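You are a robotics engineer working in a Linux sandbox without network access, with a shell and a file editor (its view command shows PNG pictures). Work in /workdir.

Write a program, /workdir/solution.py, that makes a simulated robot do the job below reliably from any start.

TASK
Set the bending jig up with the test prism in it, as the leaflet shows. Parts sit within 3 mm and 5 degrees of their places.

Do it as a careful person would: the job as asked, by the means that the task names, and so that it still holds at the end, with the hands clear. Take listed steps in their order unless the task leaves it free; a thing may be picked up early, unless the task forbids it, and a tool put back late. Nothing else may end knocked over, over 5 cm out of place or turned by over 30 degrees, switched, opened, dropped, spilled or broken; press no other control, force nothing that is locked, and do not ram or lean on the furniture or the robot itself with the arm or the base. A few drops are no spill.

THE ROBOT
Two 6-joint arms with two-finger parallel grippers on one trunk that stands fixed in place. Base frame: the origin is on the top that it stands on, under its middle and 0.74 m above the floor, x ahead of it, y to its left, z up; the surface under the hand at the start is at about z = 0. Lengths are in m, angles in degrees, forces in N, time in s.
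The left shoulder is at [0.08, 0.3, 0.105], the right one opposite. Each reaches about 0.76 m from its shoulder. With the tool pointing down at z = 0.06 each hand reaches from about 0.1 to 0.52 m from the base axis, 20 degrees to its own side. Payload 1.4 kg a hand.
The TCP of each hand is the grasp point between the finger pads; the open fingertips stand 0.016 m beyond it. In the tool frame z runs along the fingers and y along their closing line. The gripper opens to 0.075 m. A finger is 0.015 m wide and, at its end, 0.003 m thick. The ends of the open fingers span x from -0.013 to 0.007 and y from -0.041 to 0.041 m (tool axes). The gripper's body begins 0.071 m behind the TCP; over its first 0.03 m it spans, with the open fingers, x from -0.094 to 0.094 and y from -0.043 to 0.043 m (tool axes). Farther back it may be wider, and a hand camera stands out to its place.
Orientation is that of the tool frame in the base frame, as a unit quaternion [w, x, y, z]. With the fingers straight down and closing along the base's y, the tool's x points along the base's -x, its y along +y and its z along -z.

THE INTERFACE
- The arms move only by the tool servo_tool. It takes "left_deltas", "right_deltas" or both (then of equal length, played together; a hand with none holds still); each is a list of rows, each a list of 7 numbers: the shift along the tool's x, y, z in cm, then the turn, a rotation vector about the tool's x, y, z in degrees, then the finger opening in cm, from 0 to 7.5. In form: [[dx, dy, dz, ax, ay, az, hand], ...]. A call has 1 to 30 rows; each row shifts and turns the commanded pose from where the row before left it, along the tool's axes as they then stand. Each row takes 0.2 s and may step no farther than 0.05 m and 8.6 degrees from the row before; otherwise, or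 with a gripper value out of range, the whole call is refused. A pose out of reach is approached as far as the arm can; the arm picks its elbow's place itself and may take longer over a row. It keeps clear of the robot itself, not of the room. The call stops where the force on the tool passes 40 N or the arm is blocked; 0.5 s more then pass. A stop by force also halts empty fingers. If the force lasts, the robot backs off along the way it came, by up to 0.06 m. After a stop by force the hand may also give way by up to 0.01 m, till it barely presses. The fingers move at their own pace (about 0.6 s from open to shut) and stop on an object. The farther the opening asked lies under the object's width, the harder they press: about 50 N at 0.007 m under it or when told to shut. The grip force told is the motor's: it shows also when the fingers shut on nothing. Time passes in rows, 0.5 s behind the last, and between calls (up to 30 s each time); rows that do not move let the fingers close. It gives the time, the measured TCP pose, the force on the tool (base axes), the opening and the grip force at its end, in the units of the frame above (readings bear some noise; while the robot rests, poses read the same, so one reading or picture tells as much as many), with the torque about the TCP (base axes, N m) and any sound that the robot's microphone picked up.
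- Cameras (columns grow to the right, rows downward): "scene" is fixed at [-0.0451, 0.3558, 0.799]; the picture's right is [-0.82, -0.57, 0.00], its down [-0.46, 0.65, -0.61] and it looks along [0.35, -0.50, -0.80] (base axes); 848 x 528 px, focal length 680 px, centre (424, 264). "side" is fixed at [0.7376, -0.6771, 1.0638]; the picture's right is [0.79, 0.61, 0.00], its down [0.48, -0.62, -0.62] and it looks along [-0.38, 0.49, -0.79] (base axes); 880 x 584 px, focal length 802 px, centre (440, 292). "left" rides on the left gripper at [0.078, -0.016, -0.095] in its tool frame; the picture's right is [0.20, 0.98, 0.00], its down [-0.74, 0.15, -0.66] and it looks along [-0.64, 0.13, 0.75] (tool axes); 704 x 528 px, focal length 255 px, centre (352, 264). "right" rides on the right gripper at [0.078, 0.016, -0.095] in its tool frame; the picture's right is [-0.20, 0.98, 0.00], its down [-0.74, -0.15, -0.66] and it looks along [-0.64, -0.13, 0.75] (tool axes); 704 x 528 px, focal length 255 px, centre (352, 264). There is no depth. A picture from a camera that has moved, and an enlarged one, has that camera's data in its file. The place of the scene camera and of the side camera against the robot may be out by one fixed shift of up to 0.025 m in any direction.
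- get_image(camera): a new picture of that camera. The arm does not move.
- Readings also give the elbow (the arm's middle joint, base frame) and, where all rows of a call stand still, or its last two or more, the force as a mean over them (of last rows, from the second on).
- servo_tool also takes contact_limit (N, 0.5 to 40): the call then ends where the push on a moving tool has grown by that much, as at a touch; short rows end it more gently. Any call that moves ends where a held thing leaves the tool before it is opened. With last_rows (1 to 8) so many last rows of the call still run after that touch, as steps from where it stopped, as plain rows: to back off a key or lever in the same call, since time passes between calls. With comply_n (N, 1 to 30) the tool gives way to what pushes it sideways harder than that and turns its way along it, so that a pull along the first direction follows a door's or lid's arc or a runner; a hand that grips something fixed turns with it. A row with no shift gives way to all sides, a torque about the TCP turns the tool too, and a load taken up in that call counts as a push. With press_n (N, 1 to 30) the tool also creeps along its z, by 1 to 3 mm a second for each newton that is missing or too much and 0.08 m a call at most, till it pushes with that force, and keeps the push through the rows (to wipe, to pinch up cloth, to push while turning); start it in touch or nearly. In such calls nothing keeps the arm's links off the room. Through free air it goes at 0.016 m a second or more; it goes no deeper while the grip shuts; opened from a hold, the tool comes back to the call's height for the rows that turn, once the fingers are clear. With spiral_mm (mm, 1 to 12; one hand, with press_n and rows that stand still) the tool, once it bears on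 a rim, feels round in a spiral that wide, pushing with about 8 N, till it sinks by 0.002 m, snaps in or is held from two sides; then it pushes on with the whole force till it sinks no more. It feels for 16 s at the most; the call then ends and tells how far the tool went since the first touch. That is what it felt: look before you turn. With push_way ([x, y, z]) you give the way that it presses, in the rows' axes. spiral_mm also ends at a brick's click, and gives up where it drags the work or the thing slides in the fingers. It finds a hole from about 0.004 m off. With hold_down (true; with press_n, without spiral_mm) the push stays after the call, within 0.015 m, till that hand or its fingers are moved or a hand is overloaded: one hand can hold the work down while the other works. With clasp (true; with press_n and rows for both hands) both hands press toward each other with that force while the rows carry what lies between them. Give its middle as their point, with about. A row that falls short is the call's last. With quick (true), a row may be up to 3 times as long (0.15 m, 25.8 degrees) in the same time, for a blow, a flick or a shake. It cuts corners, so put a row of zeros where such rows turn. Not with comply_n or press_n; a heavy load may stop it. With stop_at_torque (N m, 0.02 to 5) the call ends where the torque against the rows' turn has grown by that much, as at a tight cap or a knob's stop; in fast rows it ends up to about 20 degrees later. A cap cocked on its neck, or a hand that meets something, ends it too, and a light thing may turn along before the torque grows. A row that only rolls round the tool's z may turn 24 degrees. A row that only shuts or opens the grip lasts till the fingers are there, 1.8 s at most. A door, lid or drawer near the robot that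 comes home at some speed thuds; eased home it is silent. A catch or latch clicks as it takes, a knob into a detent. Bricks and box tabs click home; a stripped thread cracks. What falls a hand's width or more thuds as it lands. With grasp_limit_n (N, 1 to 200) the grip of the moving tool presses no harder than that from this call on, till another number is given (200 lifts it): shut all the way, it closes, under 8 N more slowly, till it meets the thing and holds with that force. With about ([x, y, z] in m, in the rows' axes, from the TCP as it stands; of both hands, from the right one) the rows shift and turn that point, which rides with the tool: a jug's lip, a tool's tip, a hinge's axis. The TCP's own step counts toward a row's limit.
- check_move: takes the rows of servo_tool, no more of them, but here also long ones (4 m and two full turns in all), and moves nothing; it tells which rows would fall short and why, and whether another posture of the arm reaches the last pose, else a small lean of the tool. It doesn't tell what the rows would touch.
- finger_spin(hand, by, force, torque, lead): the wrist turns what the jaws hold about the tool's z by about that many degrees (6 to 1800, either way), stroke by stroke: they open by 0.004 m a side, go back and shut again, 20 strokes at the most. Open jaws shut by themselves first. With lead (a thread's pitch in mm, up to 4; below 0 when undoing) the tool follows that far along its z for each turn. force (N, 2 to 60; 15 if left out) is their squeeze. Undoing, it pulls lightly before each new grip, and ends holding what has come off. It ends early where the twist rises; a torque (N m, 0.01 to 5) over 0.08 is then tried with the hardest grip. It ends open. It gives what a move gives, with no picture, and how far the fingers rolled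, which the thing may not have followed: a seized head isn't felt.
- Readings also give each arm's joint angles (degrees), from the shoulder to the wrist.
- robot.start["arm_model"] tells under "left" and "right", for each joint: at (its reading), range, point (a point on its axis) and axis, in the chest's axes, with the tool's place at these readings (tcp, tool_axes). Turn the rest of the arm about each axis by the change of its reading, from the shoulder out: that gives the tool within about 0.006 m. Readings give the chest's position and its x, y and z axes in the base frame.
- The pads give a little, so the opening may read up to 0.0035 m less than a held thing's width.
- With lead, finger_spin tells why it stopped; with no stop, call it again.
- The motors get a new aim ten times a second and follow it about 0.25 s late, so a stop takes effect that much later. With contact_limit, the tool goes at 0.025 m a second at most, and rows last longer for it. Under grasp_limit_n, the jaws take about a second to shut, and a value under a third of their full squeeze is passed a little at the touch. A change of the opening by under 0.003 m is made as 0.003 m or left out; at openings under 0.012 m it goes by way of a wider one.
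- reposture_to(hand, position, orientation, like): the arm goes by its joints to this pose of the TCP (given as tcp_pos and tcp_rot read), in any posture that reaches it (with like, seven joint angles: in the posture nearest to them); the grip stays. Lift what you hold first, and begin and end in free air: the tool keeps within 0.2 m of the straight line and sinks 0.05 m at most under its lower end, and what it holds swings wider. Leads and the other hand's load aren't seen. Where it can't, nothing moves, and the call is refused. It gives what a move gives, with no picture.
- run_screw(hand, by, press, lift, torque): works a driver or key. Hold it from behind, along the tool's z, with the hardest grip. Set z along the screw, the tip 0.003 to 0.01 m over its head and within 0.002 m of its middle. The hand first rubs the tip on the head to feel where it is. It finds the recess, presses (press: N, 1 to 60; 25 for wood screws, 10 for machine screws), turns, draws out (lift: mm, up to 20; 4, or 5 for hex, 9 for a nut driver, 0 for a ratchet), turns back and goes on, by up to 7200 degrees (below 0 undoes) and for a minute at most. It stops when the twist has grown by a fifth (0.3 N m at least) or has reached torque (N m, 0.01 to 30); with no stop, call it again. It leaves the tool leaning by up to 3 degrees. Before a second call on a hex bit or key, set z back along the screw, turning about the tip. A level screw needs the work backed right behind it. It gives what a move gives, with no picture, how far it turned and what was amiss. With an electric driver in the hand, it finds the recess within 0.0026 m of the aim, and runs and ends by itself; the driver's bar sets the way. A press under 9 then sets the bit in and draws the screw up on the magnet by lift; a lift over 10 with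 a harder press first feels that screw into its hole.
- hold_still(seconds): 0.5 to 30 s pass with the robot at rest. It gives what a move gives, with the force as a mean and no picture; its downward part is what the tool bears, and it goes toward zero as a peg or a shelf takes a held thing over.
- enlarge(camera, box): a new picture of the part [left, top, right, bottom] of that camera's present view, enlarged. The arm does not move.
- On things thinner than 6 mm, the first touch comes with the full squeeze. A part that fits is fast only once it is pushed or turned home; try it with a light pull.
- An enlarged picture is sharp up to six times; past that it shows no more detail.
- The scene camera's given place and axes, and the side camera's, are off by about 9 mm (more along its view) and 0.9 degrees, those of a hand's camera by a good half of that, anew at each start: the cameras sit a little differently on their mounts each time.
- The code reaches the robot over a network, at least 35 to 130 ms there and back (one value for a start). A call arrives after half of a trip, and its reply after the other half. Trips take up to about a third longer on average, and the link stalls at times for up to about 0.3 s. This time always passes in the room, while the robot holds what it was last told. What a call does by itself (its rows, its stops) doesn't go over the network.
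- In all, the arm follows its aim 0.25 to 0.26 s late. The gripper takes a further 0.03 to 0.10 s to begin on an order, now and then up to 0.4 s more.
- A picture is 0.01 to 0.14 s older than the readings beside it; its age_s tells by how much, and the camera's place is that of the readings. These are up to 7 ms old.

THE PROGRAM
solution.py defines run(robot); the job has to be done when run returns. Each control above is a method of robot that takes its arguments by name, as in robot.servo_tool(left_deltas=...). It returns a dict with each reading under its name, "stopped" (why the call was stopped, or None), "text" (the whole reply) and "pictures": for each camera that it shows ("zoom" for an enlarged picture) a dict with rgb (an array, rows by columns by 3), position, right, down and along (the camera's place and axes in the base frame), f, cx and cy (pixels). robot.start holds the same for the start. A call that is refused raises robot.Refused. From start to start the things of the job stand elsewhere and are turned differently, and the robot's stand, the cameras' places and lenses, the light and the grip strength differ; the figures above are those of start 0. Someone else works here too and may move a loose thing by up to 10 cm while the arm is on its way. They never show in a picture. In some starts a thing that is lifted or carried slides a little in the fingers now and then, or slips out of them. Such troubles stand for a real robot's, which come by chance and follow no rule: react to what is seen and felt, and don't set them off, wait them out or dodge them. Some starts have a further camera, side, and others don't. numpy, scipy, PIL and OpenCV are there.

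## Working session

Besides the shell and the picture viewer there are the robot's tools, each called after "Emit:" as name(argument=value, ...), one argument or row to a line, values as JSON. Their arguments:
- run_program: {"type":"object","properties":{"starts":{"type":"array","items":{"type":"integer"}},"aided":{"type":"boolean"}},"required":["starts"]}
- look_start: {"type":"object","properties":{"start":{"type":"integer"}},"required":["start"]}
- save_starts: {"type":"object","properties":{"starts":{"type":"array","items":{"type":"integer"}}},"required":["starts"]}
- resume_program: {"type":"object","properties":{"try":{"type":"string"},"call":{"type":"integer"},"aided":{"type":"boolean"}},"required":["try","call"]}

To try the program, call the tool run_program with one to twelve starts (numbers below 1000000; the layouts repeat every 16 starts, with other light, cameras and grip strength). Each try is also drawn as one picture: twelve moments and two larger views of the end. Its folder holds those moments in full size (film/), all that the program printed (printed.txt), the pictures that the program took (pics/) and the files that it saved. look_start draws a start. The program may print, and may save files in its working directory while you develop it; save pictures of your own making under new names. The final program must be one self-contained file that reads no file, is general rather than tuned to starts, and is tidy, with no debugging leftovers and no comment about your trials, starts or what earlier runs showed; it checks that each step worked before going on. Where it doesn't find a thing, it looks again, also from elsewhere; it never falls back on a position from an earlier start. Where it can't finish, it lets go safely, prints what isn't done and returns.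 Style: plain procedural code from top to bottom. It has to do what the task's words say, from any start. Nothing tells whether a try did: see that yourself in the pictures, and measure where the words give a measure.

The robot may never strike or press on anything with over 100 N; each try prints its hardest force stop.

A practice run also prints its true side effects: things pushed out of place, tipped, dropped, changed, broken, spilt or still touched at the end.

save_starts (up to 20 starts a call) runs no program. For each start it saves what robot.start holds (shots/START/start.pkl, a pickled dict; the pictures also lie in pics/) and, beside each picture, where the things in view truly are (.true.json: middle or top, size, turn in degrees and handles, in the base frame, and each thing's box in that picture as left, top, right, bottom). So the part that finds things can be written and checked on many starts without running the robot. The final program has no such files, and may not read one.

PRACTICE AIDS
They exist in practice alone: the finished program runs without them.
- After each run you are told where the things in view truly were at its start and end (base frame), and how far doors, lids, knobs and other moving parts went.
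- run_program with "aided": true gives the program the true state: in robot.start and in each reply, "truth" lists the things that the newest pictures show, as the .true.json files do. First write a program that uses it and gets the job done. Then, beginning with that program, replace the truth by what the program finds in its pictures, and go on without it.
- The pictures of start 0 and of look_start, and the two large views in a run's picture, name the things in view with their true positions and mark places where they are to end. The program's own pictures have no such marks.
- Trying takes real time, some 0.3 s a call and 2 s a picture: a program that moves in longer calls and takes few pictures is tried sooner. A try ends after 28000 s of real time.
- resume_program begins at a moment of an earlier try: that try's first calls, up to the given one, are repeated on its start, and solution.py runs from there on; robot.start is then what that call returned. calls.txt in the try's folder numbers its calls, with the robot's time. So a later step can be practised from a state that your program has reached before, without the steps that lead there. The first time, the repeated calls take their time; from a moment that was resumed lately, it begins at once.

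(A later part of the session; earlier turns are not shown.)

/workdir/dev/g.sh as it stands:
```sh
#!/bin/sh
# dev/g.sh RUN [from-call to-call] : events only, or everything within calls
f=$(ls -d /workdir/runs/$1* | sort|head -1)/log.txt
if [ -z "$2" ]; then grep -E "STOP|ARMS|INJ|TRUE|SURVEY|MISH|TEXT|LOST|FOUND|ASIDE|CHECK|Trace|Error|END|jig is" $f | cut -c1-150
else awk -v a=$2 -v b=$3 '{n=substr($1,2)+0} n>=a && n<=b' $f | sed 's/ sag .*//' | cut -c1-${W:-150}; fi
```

Emit:
run_program(
  starts=[8,170,171,172,173,174,175,176],
)

```text
start 8: the program ran to its end; ended at 633 s after 275 calls; force stops 0; side effects: none; picture: runs/027_start8/film.png
truly, at the start (base frame, m): bending jig base middle [0.45, 0.119, 0.026], turned -33.0 degrees; support roller middle [0.292, -0.227, 0.021], turned -117.0 degrees; guide column middle [0.298, -0.139, 0.063], turned -117.0 degrees; support roller middle [0.267, -0.275, 0.021], turned -117.0 degrees; guide column middle [0.36, -0.172, 0.063], turned -117.0 degrees; test prism middle [0.146, 0.152, 0.02], turned -88.0 degrees; crosshead middle [0.395, 0.298, 0.019], turned 90.0 degrees; pressure pad middle [0.577, 0.281, 0.011], turned 78.0 degrees; jig parts board middle [0.301, -0.209, 0.016], turned -117.0 degrees; leaflet middle [0.696, -0.001, 0.133], turned -89.0 degrees
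truly, at the end (base frame, m): bending jig base middle [0.45, 0.119, 0.026], turned -33.0 degrees; support roller middle [0.493, 0.092, 0.035], turned -33.0 degrees; guide column middle [0.418, 0.07, 0.073], turned -108.0 degrees; support roller middle [0.408, 0.147, 0.035], turned -34.0 degrees; guide column middle [0.482, 0.167, 0.073], turned -78.0 degrees; test prism middle [0.45, 0.12, 0.06], turned -33.0 degrees; crosshead middle [0.45, 0.119, 0.099], turned 147.0 degrees; pressure pad middle [0.45, 0.119, 0.122], turned 58.0 degrees
Trying again, as the base was not seen where it had been.
The jig is set up.

start 170: the program ran to its end; ended at 471 s after 224 calls; force stops 0; side effects: none; picture: runs/027_start170/film.png
truly, at the start (base frame, m): bending jig base middle [0.398, -0.096, 0.026], turned 4.0 degrees; support roller middle [0.465, -0.375, 0.021], turned -66.0 degrees; guide column middle [0.401, -0.317, 0.063], turned -69.0 degrees; support roller middle [0.488, -0.425, 0.021], turned -66.0 degrees; guide column middle [0.463, -0.288, 0.063], turned -65.0 degrees; test prism middle [0.234, 0.153, 0.02], turned -141.0 degrees; crosshead middle [0.432, 0.108, 0.019], turned -88.0 degrees; pressure pad middle [0.569, 0.319, 0.011], turned 170.0 degrees; jig parts board middle [0.457, -0.357, 0.016], turned -65.0 degrees; leaflet middle [0.73, -0.08, 0.133], turned -90.0 degrees
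truly, at the end (base frame, m): bending jig base middle [0.398, -0.096, 0.026], turned 4.0 degrees; support roller middle [0.447, -0.091, 0.035], turned 4.0 degrees; guide column middle [0.403, -0.153, 0.073], turned -39.0 degrees; support roller middle [0.348, -0.099, 0.035], turned 4.0 degrees; guide column middle [0.394, -0.037, 0.073], turned -25.0 degrees; test prism middle [0.399, -0.095, 0.06], turned -176.0 degrees; crosshead middle [0.399, -0.095, 0.099], turned 4.0 degrees; pressure pad middle [0.399, -0.095, 0.122], turned 114.0 degrees
The jig is set up.

start 171: the program ran to its end; ended at 485 s after 215 calls; force stops 0; side effects: none; picture: runs/027_start171/film.png
truly, at the start (base frame, m): bending jig base middle [0.256, 0.097, 0.026], turned 124.0 degrees; support roller middle [0.333, -0.238, 0.021], turned -114.0 degrees; guide column middle [0.334, -0.15, 0.063], turned -114.0 degrees; support roller middle [0.31, -0.288, 0.021], turned -114.0 degrees; guide column middle [0.398, -0.179, 0.063], turned -114.0 degrees; test prism middle [0.317, 0.41, 0.02], turned 109.0 degrees; crosshead middle [0.498, 0.473, 0.019], turned -136.0 degrees; pressure pad middle [0.451, 0.351, 0.011], turned 108.0 degrees; jig parts board middle [0.341, -0.219, 0.016], turned -114.0 degrees; leaflet middle [0.724, 0.005, 0.133], turned -91.0 degrees
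truly, at the end (base frame, m): bending jig base middle [0.256, 0.097, 0.026], turned 123.0 degrees; support roller middle [0.228, 0.138, 0.035], turned -56.0 degrees; guide column middle [0.207, 0.065, 0.073], turned -75.0 degrees; support roller middle [0.283, 0.056, 0.035], turned -57.0 degrees; guide column middle [0.304, 0.129, 0.073], turned -68.0 degrees; test prism middle [0.257, 0.098, 0.06], turned -56.0 degrees; crosshead middle [0.255, 0.097, 0.099], turned -56.0 degrees; pressure pad middle [0.255, 0.097, 0.122], turned 70.0 degrees
Trying again, as the pad does not go home.
The jig is set up.

start 172: the program ran to its end; ended at 613 s after 254 calls; force stops 0; side effects: none; picture: runs/027_start172/film.png
truly, at the start (base frame, m): bending jig base middle [0.277, -0.011, 0.026], turned 178.0 degrees; support roller middle [0.485, -0.192, 0.021], turned -87.0 degrees; guide column middle [0.447, -0.114, 0.063], turned -87.0 degrees; support roller middle [0.488, -0.247, 0.021], turned -87.0 degrees; guide column middle [0.517, -0.111, 0.063], turned -87.0 degrees; test prism middle [0.207, 0.24, 0.02], turned 141.0 degrees; crosshead middle [0.416, 0.203, 0.019], turned -25.0 degrees; pressure pad middle [0.219, 0.132, 0.011], turned 162.0 degrees; jig parts board middle [0.485, -0.172, 0.016], turned -87.0 degrees; leaflet middle [0.698, 0.061, 0.133], turned -83.0 degrees
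truly, at the end (base frame, m): bending jig base middle [0.277, -0.011, 0.026], turned 178.0 degrees; support roller middle [0.327, -0.012, 0.035], turned -2.0 degrees; guide column middle [0.275, -0.069, 0.073], turned -72.0 degrees; support roller middle [0.226, -0.008, 0.035], turned -2.0 degrees; guide column middle [0.279, 0.047, 0.073], turned -50.0 degrees; test prism middle [0.277, -0.011, 0.06], turned 178.0 degrees; crosshead middle [0.276, -0.011, 0.099], turned 178.0 degrees; pressure pad middle [0.276, -0.011, 0.122], turned 150.0 degrees
Trying again, as the prism is not where it should be.
Trying again, as the left arm was stopped: stopped in row 5 (left hand): the held thing left the tool; the commanded pose is now the measured one.
Trying again, as the prism is not where it should be.
Trying again, as the pad is not where it should be.
The jig is set up.

start 173: the program ran to its end; ended at 460 s after 200 calls; force stops 0; side effects: none; picture: runs/027_start173/film.png
truly, at the start (base frame, m): bending jig base middle [0.215, 0.036, 0.026], turned -19.0 degrees; support roller middle [0.265, -0.259, 0.021], turned -105.0 degrees; guide column middle [0.252, -0.173, 0.063], turned -105.0 degrees; support roller middle [0.251, -0.312, 0.021], turned -105.0 degrees; guide column middle [0.32, -0.191, 0.063], turned -105.0 degrees; test prism middle [0.426, 0.283, 0.02], turned -179.0 degrees; crosshead middle [0.386, 0.051, 0.019], turned 167.0 degrees; pressure pad middle [0.462, 0.095, 0.011], turned 167.0 degrees; jig parts board middle [0.27, -0.24, 0.016], turned -105.0 degrees; leaflet middle [0.662, 0.115, 0.133], turned -79.0 degrees
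truly, at the end (base frame, m): bending jig base middle [0.215, 0.036, 0.026], turned -19.0 degrees; support roller middle [0.263, 0.02, 0.035], turned -19.0 degrees; guide column middle [0.197, -0.019, 0.073], turned -69.0 degrees; support roller middle [0.167, 0.052, 0.035], turned -20.0 degrees; guide column middle [0.236, 0.091, 0.073], turned -58.0 degrees; test prism middle [0.215, 0.036, 0.06], turned 160.0 degrees; crosshead middle [0.217, 0.036, 0.099], turned 160.0 degrees; pressure pad middle [0.217, 0.036, 0.122], turned 130.0 degrees; jig parts board middle [0.27, -0.24, 0.016], turned -105.0 degrees
The jig is set up.

start 174: the program ran to its end; ended at 460 s after 203 calls; force stops 0; side effects: none; picture: runs/027_start174/film.png
truly, at the start (base frame, m): bending jig base middle [0.357, 0.037, 0.026], turned -130.0 degrees; support roller middle [0.35, -0.299, 0.021], turned -75.0 degrees; guide column middle [0.296, -0.231, 0.063], turned -75.0 degrees; support roller middle [0.364, -0.352, 0.021], turned -75.0 degrees; guide column middle [0.364, -0.213, 0.063], turned -75.0 degrees; test prism middle [0.349, 0.329, 0.02], turned 109.0 degrees; crosshead middle [0.536, 0.075, 0.019], turned -179.0 degrees; pressure pad middle [0.555, 0.282, 0.011], turned 122.0 degrees; jig parts board middle [0.345, -0.28, 0.016], turned -75.0 degrees; leaflet middle [0.711, 0.083, 0.133], turned -86.0 degrees
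truly, at the end (base frame, m): bending jig base middle [0.357, 0.037, 0.026], turned -130.0 degrees; support roller middle [0.39, 0.076, 0.035], turned -130.0 degrees; guide column middle [0.313, 0.074, 0.073], turned -40.0 degrees; support roller middle [0.324, -0.001, 0.035], turned -130.0 degrees; guide column middle [0.401, -0.001, 0.073], turned -49.0 degrees; test prism middle [0.358, 0.037, 0.06], turned -130.0 degrees; crosshead middle [0.356, 0.037, 0.099], turned -130.0 degrees; pressure pad middle [0.357, 0.037, 0.122], turned 73.0 degrees
The jig is set up.

start 175: the program ran to its end; ended at 564 s after 242 calls; force stops 0; side effects: none; picture: runs/027_start175/film.png
truly, at the start (base frame, m): bending jig base middle [0.252, 0.073, 0.026], turned 136.0 degrees; support roller middle [0.319, -0.216, 0.021], turned -105.0 degrees; guide column middle [0.306, -0.13, 0.063], turned -105.0 degrees; support roller middle [0.306, -0.269, 0.021], turned -105.0 degrees; guide column middle [0.373, -0.147, 0.063], turned -105.0 degrees; test prism middle [0.436, 0.133, 0.02], turned 101.0 degrees; crosshead middle [0.448, 0.294, 0.019], turned -113.0 degrees; pressure pad middle [0.363, 0.468, 0.011], turned -11.0 degrees; jig parts board middle [0.324, -0.196, 0.016], turned -105.0 degrees; leaflet middle [0.695, 0.182, 0.133], turned -81.0 degrees
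truly, at the end (base frame, m): bending jig base middle [0.252, 0.073, 0.026], turned 136.0 degrees; support roller middle [0.215, 0.107, 0.035], turned -44.0 degrees; guide column middle [0.212, 0.031, 0.073], turned -74.0 degrees; support roller middle [0.289, 0.039, 0.035], turned -44.0 degrees; guide column middle [0.292, 0.115, 0.073], turned -64.0 degrees; test prism middle [0.253, 0.073, 0.06], turned 136.0 degrees; crosshead middle [0.252, 0.074, 0.099], turned 136.0 degrees; pressure pad middle [0.252, 0.074, 0.122], turned -91.0 degrees
The jig is set up.

start 176: the program ran to its end; ended at 421 s after 193 calls; force stops 0; side effects: none; picture: runs/027_start176/film.png
truly, at the start (base frame, m): bending jig base middle [0.227, -0.064, 0.026], turned 105.0 degrees; support roller middle [0.241, -0.365, 0.021], turned -124.0 degrees; guide column middle [0.257, -0.279, 0.063], turned -124.0 degrees; support roller middle [0.21, -0.41, 0.021], turned -124.0 degrees; guide column middle [0.315, -0.318, 0.063], turned -124.0 degrees; test prism middle [0.389, 0.035, 0.02], turned 74.0 degrees; crosshead middle [0.493, 0.097, 0.019], turned 174.0 degrees; pressure pad middle [0.205, 0.231, 0.011], turned 174.0 degrees; jig parts board middle [0.252, -0.348, 0.016], turned -124.0 degrees; leaflet middle [0.676, -0.071, 0.133], turned -91.0 degrees
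truly, at the end (base frame, m): bending jig base middle [0.227, -0.064, 0.026], turned 105.0 degrees; support roller middle [0.215, -0.016, 0.035], turned -75.0 degrees; guide column middle [0.171, -0.079, 0.073], turned -65.0 degrees; support roller middle [0.24, -0.113, 0.035], turned -75.0 degrees; guide column middle [0.284, -0.049, 0.073], turned -82.0 degrees; test prism middle [0.227, -0.065, 0.06], turned 104.0 degrees; crosshead middle [0.228, -0.064, 0.099], turned 105.0 degrees; pressure pad middle [0.228, -0.064, 0.122], turned 82.0 degrees; jig parts board middle [0.252, -0.348, 0.016], turned -124.0 degrees
The jig is set up.
```

```bash
cd /workdir; for d in runs/027_*; do echo == $d; grep -E "SEAT crosshead|CHECK xh|CHECK crosshead|INJ" $d/log.txt | tail -n +2| cut -c1-100; done; dev/g.sh 027_start171 | tail -5;  dev/g.sh 027_start172
```

```text
== runs/027_start170
[176 366s]   SEAT crosshead [ 0.3  0.1 54.3] [ 0.2 -0.1 -0. ]
[179 372s] INJECT aside 24
[183 376s]   SEAT crosshead [ 1.   1.4 -0.2] [-0.5  0.6 -0. ]
[187 382s]   SEAT crosshead [ 0.4  1.2 -0. ] [-0.6  0.7 -0. ]
[190 388s] CHECK crosshead [ 0.5  1.1 -0.3] 0.2
[221 456s] CHECK xh [1.4 1.1 0.1] [ 0.7  1.6 -0.6]
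== runs/027_start171
[163 384s]   SEAT crosshead [ 0.  -0.5 52.4] [-0.2  0.4 -0.2]
[166 390s] INJECT aside 3
[171 396s]   SEAT crosshead [ 0.9  2.1 -0. ] [-0.6  0.6 -0.2]
[174 401s]   SEAT crosshead [ 0.3 -1.4  1.2] [-0.6  0.1 -0.3]
[178 407s]   SEAT crosshead [-0.1  2.1 -0. ] [-0.7 -0.3 -0.1]
[182 413s]   SEAT crosshead [ 0.5 -1.2  0.1] [-0.6 -0.6 -0.1]
[185 420s] CHECK crosshead [ 0.8 -1.6  0.2] 0.0
[213 474s] CHECK xh [ 0.  -0.5 -0.1] [-0.1 -0.5 -0.7]
== runs/027_start172
[204 496s]   SEAT crosshead [ 0.1  0.1 55.3] [-0.2  0.1  0.2]
[208 504s] INJECT aside 69
[212 508s]   SEAT crosshead [ 0.7  2.5 -0.2] [-0.2  0.3 -0.2]
[215 514s]   SEAT crosshead [-0.8  0.3 -0.2] [ 0.   0.6 -0.1]
[218 519s] CHECK crosshead [-0.7  0.5  0.5] 0.1
[252 602s] CHECK xh [-1.3 -0.3 -0.1] [-0.8 -0.2 -0.8]
== runs/027_start173
[151 351s]   SEAT crosshead [ 0.4 -0.3 51.9] [-0.3  0.3 -0.1]
[154 358s] INJECT aside 349
[158 362s]   SEAT crosshead [ 1.9 -0.6  0.4] [-0.3  0.1 -0.2]
[161 367s]   SEAT crosshead [ 1.8 -0.2  0.5] [-0.2  0.3 -0.2]
[164 372s]   SEAT crosshead [ 1.8 -0.6  0.9] [-0.2  0.4 -0.2]
[168 377s]   SEAT crosshead [1.7 0.1 0.2] [ 0.1  0.4 -0.1]
[171 383s] CHECK crosshead [ 1.7 -0.1  0.2] 0.2
[198 448s] CHECK xh [ 2.8  0.6 -0.4] [ 2.1  0.5 -0.5]
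== runs/027_start174
[159 378s]   SEAT crosshead [-0.2  0.7 54.2] [-0.   0.1  0.3]
[164 387s] INJECT aside 91
[168 391s]   SEAT crosshead [ 1.9  1.2 -0.2] [-0.7  0.3  0.1]
[172 396s]   SEAT crosshead [-0.8  0.7  0.3] [-0.3  0.3 -0.3]
[175 402s] CHECK crosshead [-0.9  0.9 -0.3] 0.3
[201 449s] CHECK xh [ 0.1 -0.3  0.2] [-0.6  0.7 -0.1]
== runs/027_start175
[196 463s]   SEAT crosshead [-0.6 -0.3 51.6] [-0.2 -0.3  0.2]
[199 470s] INJECT aside 29
[204 475s]   SEAT crosshead [-1.4  1.2 -0.4] [-0.  -0.4  0.2]
[206 479s]   SEAT crosshead [-0.8 -0.2  0.4] [-0.2 -0.5  0.1]
[209 484s] CHECK crosshead [-0.8 -0.6 -0.2] 0.1
[240 552s] CHECK xh [ 0.3  0.7 -0.5] [-0.1  0.1 -1. ]
== runs/027_start176
[153 335s]   SEAT crosshead [ 0.4 -0.2 52. ] [-0.2 -0.2  0.2]
[157 342s] INJECT aside 136
[161 346s]   SEAT crosshead [-1.  -1.5  0.2] [0.6 0.  0. ]
[165 352s]   SEAT crosshead [0.4 1.1 0.4] [0.9 0.1 0. ]
[168 358s] CHECK crosshead [ 0.1  0.7 -1.1] 0.4
[191 409s] CHECK xh [ 1.4  1.3 -0.2] [ 0.5  0.8 -0.8]
== runs/027_start8
[209 476s]   SEAT crosshead [ 0.3 -0.6 56.1] [0.2 0.  0.1]
[212 483s] INJECT aside 157
[219 490s]   SEAT crosshead [-0.5  2.4 -0.4] [ 0.2 -0.2  0. ]
[222 495s]   SEAT crosshead [-0.2 -1.8  0.1] [-0.4 -0.3 -0.2]
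[225 499s]   SEAT crosshead [-0.3 -0.8  0.6] [-0.5 -0.2 -0.2]
[243 557s] CHECK crosshead [-1.4 -1.6  1.2] 0.4
[273 622s] CHECK xh [ 0.9  0.1 -0.1] [-0.1 -0.3 -0.7]
[185 420s] CHECK crosshead [ 0.8 -1.6  0.2] 0.0
[201 452s] MISHAP the pad does not go home
[213 474s] CHECK xh [ 0.  -0.5 -0.1] [-0.1 -0.5 -0.7]
[213 474s] CHECK pad [ 0.2 -0.2  0.6] 0.2
[215 485s] END real 582 cpu 86 MB 230
[30 97s] SURVEY {'crosshead': [414, 203], 'pad': [446, 253], 'leaflet': [699, 64], 'board': [485, -170], 'base': [277, -9], 'prism': [205, 242]}
[30 97s] ARMS [ 0.6 -0.  -0.1 -1.8  4.  -2.9] [-8.  8. -2.] [ 0.   0.7  0.1 -0.6 -0.3 -3.1] [-2.  2.  0.]
[55 145s] CHECK roller 1 [-0.3  0.3  0.3] 0.2
[78 190s] CHECK roller 2 [-0.6  0.5  0.3] 0.4
[90 224s] ASIDE prism [260. 135.  20.]
[99 244s] LOST prism [265. 134.  20.]
[99 244s] MISHAP the prism is not where it should be
[100 244s] FOUND prism base [287. 132.  31.] z [0.18 0.02 0.98] # 36
[102 254s] CHECK prism [  7.9 142.3 -28.4] 10.3
[105 259s] CHECK prism [  7.6 142.2 -28.8] 10.3
[109 269s] STOPPED stopped in row 5 (left hand): the held thing left the tool; the commanded pose is now the measured one
[109 269s] MISHAP the left arm was stopped: stopped in row 5 (left hand): the held thing left the tool; the commanded pose is now the measured one
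[109 269s] LOST prism [280.  92. 112.]
[111 270s] FOUND prism base [307. 143.  24.] z [0.02 0.06 1.  ] # 40
[113 283s] CHECK prism [ 29.9 157.4 -36.4] 43.1
[116 288s] LOST prism [308. 146.  24.]
[116 288s] MISHAP the prism is not where it should be
[119 290s] FOUND prism table [308. 148.  20.] z [0. 0. 1.] # 44
[137 333s] CHECK prism [-1.  -0.6 -0.2] 0.2
[167 404s] CHECK column 1 [0.  0.3 0.6] 0.6
[187 442s] CHECK column 2 [-0.5 -0.1  0. ] 0.2
[208 504s] INJECT aside 69
[218 519s] CHECK crosshead [-0.7  0.5  0.5] 0.1
[221 529s] LOST pad [444. 255.  11.]
[221 529s] MISHAP the pad is not where it should be
[230 549s] FOUND pad table [211. 131.   0.] z [0. 0. 1.] # 81
[252 602s] CHECK xh [-1.3 -0.3 -0.1] [-0.8 -0.2 -0.8]
[252 602s] CHECK pad [ 0.  -0.4  0.6] 0.2
[254 613s] END real 677 cpu 118 MB 243
```

```bash
cd /workdir; cat dev/show.py; grep -n "pad" runs/027_start172/log.txt | head -20 | cut -c1-160;  grep -n "pad" runs/026_start1/log.txt | head -12 | cut -c1-160; python3 dev/show.py 027_start172 36
```

```text
import sys
exec(open('/workdir/dev/util.py').read())
P,_=load(sys.argv[1]); ims=[]
sc=float(os.environ.get('S',0.6))
for n in sys.argv[2:]:
    p=[p for p in P if p['n']==int(n)][0]; im=p['rgb'].copy(); last={}
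    for k,s,pts in p['marks']: last[k]=(s,pts)
    for (k,(s,pts)),col in zip(last.items(),[(255,0,0),(0,255,0),(255,255,0),(0,255,255)]*3):
        if not os.environ.get('RAW'):
            for a in pts: cv2.circle(im,(int((a[0]-.5)*16),int((a[1]-.5)*16)),14,col,-1,cv2.LINE_AA,4)
    cv2.putText(im,f"{n} "+' '.join(f'{k} {s:.2f}' for k,(s,_) in last.items()),(5,25),0,.8,(255,0,255),2); ims.append(im)
mont(ims,'/tmp/a.png',min(len(ims),3 if sc<.8 else 2),sc)
12:[5 3s]   cand #2 left pad [(0.61, [446, 256, 0]), (0.32, [593, 115, 0]), (0.0, [387, 144, 0])]
13:[6 3s]   cand #5 left pad [(0.59, [444, 257, 0])]
14:[6 3s]   fit #5 left f778 pad s=0.70 sh=0.27 chi=0 [-0.6 -3.1 -0. ] [-0.  0. -1.]
15:[6 3s]   fit #5 left f778 pad s=0.73 sh=0.27 chi=0 [-0.8 -3.1  0.3] [-0.6  0.6 -0.2]
80:[30 97s] SURVEY {'crosshead': [414, 203], 'pad': [446, 253], 'leaflet': [699, 64], 'board': [485, -170], 'base': [277, -9], 'prism': [205, 242]}
492:[218 519s] PLAN pad ('left', 0.5, [-9, 22, 102, 39, -6, -4], [-55, 16, 84, 62, -5, 0], [4.0, 0.0, 23.0], 58)
494:[221 529s]   fit #75 left f472 pad s=0.00 sh=1.00 chi=0 [ 0. -0.  0.] [-0. -0. -0.]
495:[221 529s]   cand #75 left pad [(0.02, [463, 239, 0])]
496:[221 529s]   fit #75 left f472 pad s=0.00 sh=1.00 chi=0 [ 0.1 -0.1  0.1] [-0. -0.  0.]
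497:[221 529s] LOST pad [444. 255.  11.]
498:[221 529s] MISHAP the pad is not where it should be
499:[222 529s]   cand #76 left pad [(0.35, [581, 240, 17]), (0.13, [514, 261, 6]), (0.03, [531, 293, 17])]
500:[223 529s]   cand #77 left pad [(0.32, [585, 245, 22]), (0.18, [594, 247, 17]), (0.17, [562, 242, 17])]
504:[225 536s]   cand #78 left pad [(0.34, [494, -52, 8]), (0.31, [438, -76, 25]), (0.3, [426, -55, 8])]
505:[225 536s]   cand #78 left pad [(0.33, [482, -34, 19]), (0.3, [482, -55, 36]), (0.3, [429, -55, 36])]
506:[225 536s]   fit #78 left f255 pad s=0.46 sh=1.00 chi=3 [-0.7 -1.1  0.9] [-10.8   0.9   0. ]
507:[225 536s]   fit #78 left f255 pad s=0.45 sh=0.39 chi=1 [-2.2  0.7 -1.8] [-3.2  1.7 -0. ]
508:[225 536s]   fit #78 left f255 pad s=0.47 sh=1.00 chi=4 [-1.1 -2.3  1.4] [-12.1   1.7   0. ]
509:[225 536s]   fit #78 left f255 pad s=0.38 sh=1.00 chi=2 [-2.5 -3.5  1.4] [-5.1 -4.2  0. ]
510:[225 536s]   cand #78 left pad [(0.43, [581, 246, 22]), (0.28, [555, 115, 6]), (0.27, [546, 161, 6])]
13:[4 3s]   cand #2 left pad [(0.59, [521, 316, 0]), (0.56, [512, 190, 0]), (0.2, [380, 99, 0])]
14:[5 3s]   cand #4 left pad [(0.58, [520, 315, 0])]
15:[5 3s]   fit #4 left f848 pad s=0.95 sh=0.31 chi=0 [-1.1 -1.2 -0. ] [ -0.    0.  -10.4]
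16:[5 3s]   fit #4 left f848 pad s=0.00 sh=0.00 chi=0 [-2.1 -2.1 -0.5] [-0.1 -0.  -2.2]
73:[29 88s] SURVEY {'crosshead': [502, 254], 'prism': [355, 368], 'pad': [517, 315], 'leaflet': [695, -35], 'board': [435, -295], 'base': [343, -5]}
756:[333 1077s] PLAN pad ('left', 0.5, [3, 33, 85, 40, 2, 3], [-47, 21, 78, 60, 0, -6], [4.0, 0.0, 23.0], 58)
758:[336 1085s]   fit #112 left f509 pad s=0.02 sh=1.00 chi=0 [-0.1  0.2 -0.1] [ 0.  0. -0.]
759:[336 1085s]   cand #112 left pad [(0.03, [534, 299, 0]), (0.01, [531, 296, 0])]
760:[336 1085s]   fit #112 left f509 pad s=0.02 sh=1.00 chi=0 [-0.1  0.3 -0.1] [-0. -0. -0.]
761:[336 1085s] LOST pad [518. 315.  11.]
762:[336 1085s] MISHAP the pad is not where it should be
763:[337 1085s]   cand #113 left pad [(0.57, [608, 394, 6]), (0.5, [637, 266, 6]), (0.4, [596, 210, 6])]
```

View /tmp/a.png

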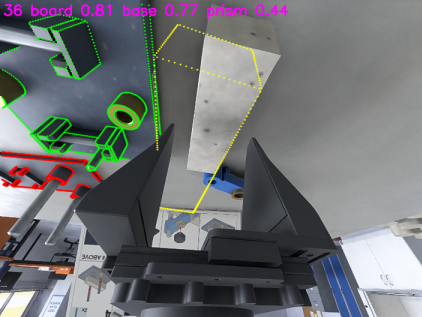

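```bash
cd /workdir; python3 dev/show.py 027_start172 2 5 39; cp /tmp/a.png /tmp/b.png; python3 dev/show.py 026_start1 2 4; python3 -c "
from PIL import Image
a=Image.open('/tmp/a.png');b=Image.open('/tmp/b.png')
c=Image.new('RGB',(max(a.width,b.width),a.height+b.height));c.paste(b,(0,0));c.paste(a,(0,b.height));c.save('/tmp/a.png')"; cat src/3_fit.py
```

```text
# ---------------------------------------------------------------- fitting models to pictures
# Poses in this section are in the camera's frame; screens are (model, pose) pairs that may hide things.

HUE_GAIN = 2.5
table_tones = {}


def pixels(picture, points):
    depth = np.maximum(points[..., 2], 1e-4)
    return np.stack([picture["cx"] + picture["f"] * points[..., 0] / depth,
                     picture["cy"] + picture["f"] * points[..., 1] / depth], -1)


def tones(picture, blur):
    """The blurred picture on a log scale, with its hues stressed against its lightness."""
    if blur not in picture:
        image = cv2.GaussianBlur(np.log(picture["rgb"].astype(np.float32) + 25), (0, 0), blur)
        picture[blur] = HUE_GAIN * image - (HUE_GAIN - 1) * image.mean(2, keepdims=True)
    return picture[blur]


def sampled(picture, blur, spots):
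    at = (spots - 0.5).astype(np.float32)
    return cv2.remap(tones(picture, blur), at[..., 0], at[..., 1], cv2.INTER_LINEAR, borderMode=cv2.BORDER_REPLICATE)


def outline(model, eye):
    """Points and tangents of the fixed edges, and of the round parts' contours as seen from the eye."""
    pieces = [(model["points"], model["tangents"])]
    for foot, (r0, z0), (r1, z1) in model["flanks"]:
        e = eye - foot
        cosine = (r0 + (r1 - r0) / (z1 - z0) * (e[2] - z0)) / max(np.hypot(e[0], e[1]), 1e-9)
        if abs(cosine) < 1:
            for s in (1, -1):
                spoke = about(2, np.arctan2(e[1], e[0]) + s * np.arccos(cosine))[:, 0]
                pieces.append(along(foot + r0 * spoke + z0 * UP, foot + r1 * spoke + z1 * UP, model["step"]))
    return np.vstack([p for p, _ in pieces]), np.vstack([t for _, t in pieces])


def hidden(model, eye, points, grow):
    """Which points lie behind or inside the model's solids, grown by so much."""
    covered = np.zeros(len(points), bool)
    rays = points - eye
    lengths = (rays * rays).sum(1)
    for solid in model["solids"]:
        towards = solid["middle"] - eye
        reach = rays @ towards
        share = np.clip(reach / lengths, 0, 1)
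        near = ~covered & (towards @ towards - share * (2 * reach - share * lengths) < (solid["radius"] + abs(grow)) ** 2)
        if near.any():
            normals, offsets = solid["planes"][:, :3], solid["planes"][:, 3] - grow
            a, b = normals @ eye + offsets, points[near] @ normals.T + offsets
            cut = a / np.where(np.abs(a - b) < 1e-12, 1e-12, a - b)
            enter = np.where(a > 0, np.where(b > 0, 2, cut), 0).max(1)
            covered[near] = enter < np.where((a <= 0) & (b > 0), cut, 1).min(1)
    return covered


def in_view(picture, points, screens):
    """Which points the picture shows."""
    spots = pixels(picture, points)
    rows, columns = picture["rgb"].shape[:2]
    shown = (points[:, 2] > 0.03) & (spots > 3).all(1) & (spots < [columns - 3, rows - 3]).all(1)
    for model, pose in screens:
        back = inverse(pose)
        shown[shown] = ~hidden(model, back[:3, 3], moved(back, points[shown]), 0.4 * MM)
    return shown


def own_edges(picture, model, pose, most=None):
    """The edge points that the model doesn't hide itself, and the edge's normal in the picture at each."""
    eye = inverse(pose)[:3, 3]
    points, tangents = outline(model, eye)
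    if most and len(points) > most:
        some = np.linspace(0, len(points) - 1, most).astype(int)
        points, tangents = points[some], tangents[some]
    shown = ~hidden(model, eye, points, -0.2 * MM)
    points, tangents = points[shown], tangents[shown]
    seen = moved(pose, points)
    runs = (pixels(picture, moved(pose, points + 1e-4 * tangents)) - pixels(picture, seen)) / 1e-4
    lengths = np.linalg.norm(runs, axis=1)
    keep = (seen[:, 2] > 0.01) & (lengths * seen[:, 2] > 0.2 * picture["f"])
    return points[keep], runs[keep, ::-1] * [-1, 1] / lengths[keep, None]


def visible_edges(picture, model, pose, screens):
    """The edges of a model and of its riders that the picture shows, and their share of all."""
    bodies = [(body, pose @ local) for body, local in [(model, np.eye(4)), *model["riders"]]]
    pieces = []
    for k, (body, place) in enumerate(bodies):
        points, normals = own_edges(picture, body, place)
        seen = moved(place, points)
        pieces.append((seen, normals, in_view(picture, seen, screens + bodies[:k] + bodies[k + 1:])))
    seen, normals, shown = map(np.concatenate, zip(*pieces))
    return moved(inverse(pose), seen[shown]), normals[shown], shown.sum() / max(len(shown), 1)


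def edges_across(picture, spots, normals, reach):
    """Offsets and strengths (0 to 1) of the strongest steps in colour along each normal."""
    blur = 0.8 if reach <= 8 else 1.3 if reach <= 20 else 2.2
    step = 0.7 * blur
    offsets = np.arange(-int(reach / step) - 3, int(reach / step) + 4) * step
    profile = 0
    for side in (-2 * blur, 0, 2 * blur):
        at = (spots + side * normals[:, ::-1] * [1, -1])[:, None] + normals[:, None] * offsets[None, :, None]
        profile = profile + sampled(picture, blur, at) / 3
    slope = np.linalg.norm(profile[:, 2:] - profile[:, :-2], axis=2)
    a, b, c = slope[:, :-2], slope[:, 1:-1], slope[:, 2:]
    peaks = np.where((b > a) & (b >= c), b, 0)
    places = offsets[2:-2] + 0.5 * step * (a - c) / np.minimum(a - 2 * b + c, -1e-6)
    best = np.argsort(-peaks, axis=1)[:, :4]
    peaks = np.take_along_axis(peaks, best, 1)
    return np.where(peaks > 0, np.take_along_axis(places, best, 1), 0), peaks ** 2 / (peaks ** 2 + 0.06 ** 2)


def fit(picture, model, expected, doubt, screens, start, spreads):
    """Moves the model from a start pose till its edges lie on those of the picture.

    `doubt` is the covariance of the expected pose, as a twist about the model's middle; `spreads` are
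    the search widths in mm. Gives the pose and its covariance, the count and the share of the edge
    points that are in view, and as a score the share of these that was found.
    """
    pivot, pose, stiffness = model["middle"], start, np.linalg.inv(doubt)
    for spread in spreads:
        points, normals, share = visible_edges(picture, model, pose, screens)
        if len(points) < 12:
            return {"pose": start, "doubt": doubt, "count": 0, "share": 0.0, "score": 0.0}
        spots = pixels(picture, moved(pose, points))
        scale = MM * picture["f"] / np.median(moved(pose, points)[:, 2])
        width = max(spread * scale, 0.7)
        offsets, strengths = edges_across(picture, spots, normals, 2.5 * width + 1)
        for narrowing in (1, 1, 1, 0.7, 0.7):
            seen = moved(pose, points)
            misses = offsets - ((pixels(picture, seen) - spots) * normals).sum(1)[:, None]
            likely = strengths * np.exp(-0.5 * (misses / (narrowing * width)) ** 2)
            weights = likely.sum(1) / (likely.sum(1) + 0.25) * np.sqrt(likely.max(1)) / (8 * width ** 2)
            across = np.column_stack([normals, -(normals * seen[:, :2]).sum(1) / seen[:, 2]])
            across = across * picture["f"] / seen[:, 2:] @ pose[:3, :3]
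            rows = np.hstack([across, np.cross(points - pivot, across)])
            firmness = stiffness + (rows.T * weights) @ rows
            pull = (rows.T * weights) @ ((likely * misses).sum(1) / (likely.sum(1) + 1e-9))
            pose = twisted(pose, np.linalg.solve(firmness, pull - stiffness @ twist(expected, pose, pivot)), pivot)
    found = (strengths * np.exp(-0.5 * (misses / max(0.5 * scale, 1.0)) ** 2)).max(1)
    return {"pose": pose, "doubt": np.linalg.inv(firmness), "count": len(points), "share": share, "score": found.mean()}


def worth(result):
    """A fit's score, marked down where little of the model is in view."""
    return result["score"] * min(1, 0.5 + result["share"])


# ---------------------------------------------------------------- searching pictures

EDGE_WAYS = 8


def level_grid(picture, camera, screens, level):
    """For every eighth pixel: where its ray comes down to a level, and whether no screen is in between."""
    rows, columns = picture["rgb"].shape[:2]
    u, v = np.meshgrid(np.arange(4, columns, 8), np.arange(4, rows, 8))
    rays = np.stack([(u - picture["cx"]) / picture["f"], (v - picture["cy"]) / picture["f"], 1 + 0 * u], -1)
    ends = (rays * ((camera[2, 3] - level) / np.maximum(-rays @ camera[2, :3], 0.05))[..., None]).reshape(-1, 3)
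    return moved(camera, ends).reshape(rays.shape), in_view(picture, ends, screens).reshape(u.shape)


def colour_maps(picture, camera, screens):
    """How well each pixel matches each of COLOURS."""
    if "colours" not in picture:
        places, shown = level_grid(picture, camera, screens, 0)
        shown &= (np.abs(places[..., 0] - 0.35) < 0.35) & (np.abs(places[..., 1]) < 0.55)
        samples = tones(picture, 0.8)[4::8, 4::8]
        if shown.mean() > 0.15 or picture["camera"] not in table_tones:
            samples = samples[shown] if shown.any() else samples.reshape(-1, 3)
            table_tones[picture["camera"]] = np.median(samples[samples.sum(1) >= np.percentile(samples.sum(1), 55)], 0)
        tint = tones(picture, 0.8) - table_tones[picture["camera"]]
        light, blue = tint.mean(2), (tint[..., 2] - tint[..., 0]) / HUE_GAIN
        picture["colours"] = np.array([np.exp(-0.5 * (((light - l) / dl) ** 2 + ((blue - b) / db) ** 2))
                                       for l, dl, b, db in COLOURS.values()])
    return picture["colours"]


def colour_match(picture, camera, model, pose, screens):
    """How well the picture's colours agree with the model's spots."""
    seen = moved(pose, model["spots"])
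    shown = in_view(picture, seen, screens)
    columns, rows = pixels(picture, seen[shown]).astype(int).T
    return (colour_maps(picture, camera, screens)[model["colours"][shown], rows, columns].sum() + 0.4) / (shown.sum() + 1)


def gloss_match(picture, model, pose, screens):
    """How much a rod's place looks like one (0 to 1): shaded across, even along, and ending at its ends."""
    eye, (radius, _, half) = inverse(pose)[:3, 3], model["high"]
    spokes = np.array([about(2, np.arctan2(eye[1], eye[0]) + angle * DEG)[:, 0] for angle in range(-54, 55, 18)])
    face = 2 * radius * abs(eye[2]) / np.hypot(eye[0], eye[1])
    below, above = [s * (half + 2 * MM + face * (s * eye[2] > half)) for s in (-1, 1)]
    heights = np.array([below, *np.linspace(-0.85, 0.85, 14) * half, above])
    seen = moved(pose, radius * spokes + heights[:, None, None] * UP)
    shown = in_view(picture, seen[1:-1].reshape(-1, 3), screens).reshape(14, -1).mean(1) > 0.7
    if shown.sum() < 6 or not shown[[0, -1]].any():
        return 0.0
    rows = sampled(picture, 0.8, pixels(picture, seen))
    body, ends = rows[1:-1][shown], (rows[[0, -1]] - rows[[1, -2]])[shown[[0, -1]]]
    contrast = min(body.mean(0).std(0).mean(), *np.sqrt((ends ** 2).mean((1, 2))))
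    return contrast / (contrast + body.std(0).mean() + 0.03)


def answer_maps(picture, camera, screens, level, shrink):
    """Shrunken maps, side by side, of the edges in each direction and of each colour."""
    def small(image):
        return cv2.resize(image, None, fx=1 / shrink, fy=1 / shrink, interpolation=cv2.INTER_AREA)

    image = small(tones(picture, 0.8))
    gx, gy = cv2.Sobel(image, -1, 1, 0) / 4, cv2.Sobel(image, -1, 0, 1) / 4
    power = (gx * gx + gy * gy).sum(2)
    way = np.arctan2(2 * (gx * gy).sum(2), (gx * gx - gy * gy).sum(2)) / 2
    edges = (power / (power + 0.15 ** 2) * np.cos(way - k * np.pi / EDGE_WAYS) ** 6 for k in range(EDGE_WAYS))
    edges = [cv2.GaussianBlur(cv2.dilate(edge, np.ones((3, 3))), (0, 0), 0.9) for edge in edges]
    clutter = 0.6 * sum(edges) / EDGE_WAYS
    maps = chain((1.5 * (edge - clutter) for edge in edges), map(small, colour_maps(picture, camera, screens)))
    shown = cv2.resize(level_grid(picture, camera, screens, level + MM)[1].astype(np.float32), image.shape[1::-1])
    return np.hstack([layer * shown + 0.2 * (1 - shown) for layer in maps]), image.shape[1]


def search(picture, camera, screens, model, rests, centre, reach, step):
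    """The most promising poses, in the world, of a model that is shifted about from any of the rests.

    The rests are poses at the origin; the model is tried every `step` within `reach` (x, y) of `centre`,
    which lies on the surface that bears it.
    """
    back, maps, found = inverse(camera), {}, []
    size = min(0.45 * np.linalg.norm(camera[:3, 3] - centre), 60 * step)
    counts = np.ceil(2 * np.array(reach) / size).astype(int)
    halves = np.array(reach) / counts
    shifts = np.array(list(product(*[np.linspace(-h, h, int(2 * h / step) + 2) for h in halves], [0])))
    offsets = (shifts @ back[:3, :3].T).astype(np.float32)
    for i, j in product(*map(range, counts)):
        tile = centre + np.append(halves * (2 * np.array([i, j]) + 1) - reach, 0)
        if not in_view(picture, moved(back, tile + shifts[::7]), []).any():
            continue
        shrink = 1.4 ** max(0, round(np.log(0.45 * step * picture["f"] / max(moved(back, tile)[2], 0.08)) / np.log(1.4)))
        if shrink not in maps:
            maps[shrink] = answer_maps(picture, camera, screens, centre[2], shrink)
        answers, width = maps[shrink]
        for rest in rests:
            pose = back @ frame(tile) @ rest
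            points, normals = own_edges(picture, model, pose, 220)
            if len(points) < 12:
                continue
            ways = np.round(np.arctan2(normals[:, 1], normals[:, 0]) / np.pi * EDGE_WAYS) % EDGE_WAYS
            channels = np.concatenate([ways, EDGE_WAYS + model["colours"]]).astype(np.float32)
            seen = moved(pose, np.vstack([points, model["spots"]])).astype(np.float32)
            zoom = np.float32(picture["f"] / shrink) / np.maximum(seen[:, 2:] + offsets[:, 2], 0.02)
            u = np.clip((seen[:, :1] + offsets[:, 0]) * zoom + np.float32(picture["cx"] / shrink - 0.5), 0, width - 1)
            v = (seen[:, 1:2] + offsets[:, 1]) * zoom + np.float32(picture["cy"] / shrink - 0.5)
            values = cv2.remap(answers, u + channels[:, None] * width, v, cv2.INTER_NEAREST, borderMode=cv2.BORDER_REPLICATE)
            scores = values[:len(points)].mean(0) * (0.25 + values[len(points):].mean(0))
            found.append((scores.max(), frame(tile + shifts[scores.argmax()]) @ rest))
    best = []
    for _, pose in sorted(found, key=lambda entry: -entry[0]):
        if len(best) < 4 and all(gap(pose, other)[0] > 3 * step or gap(pose, other)[1] > 20 * DEG for other in best):
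            best.append(pose)
    return best
```

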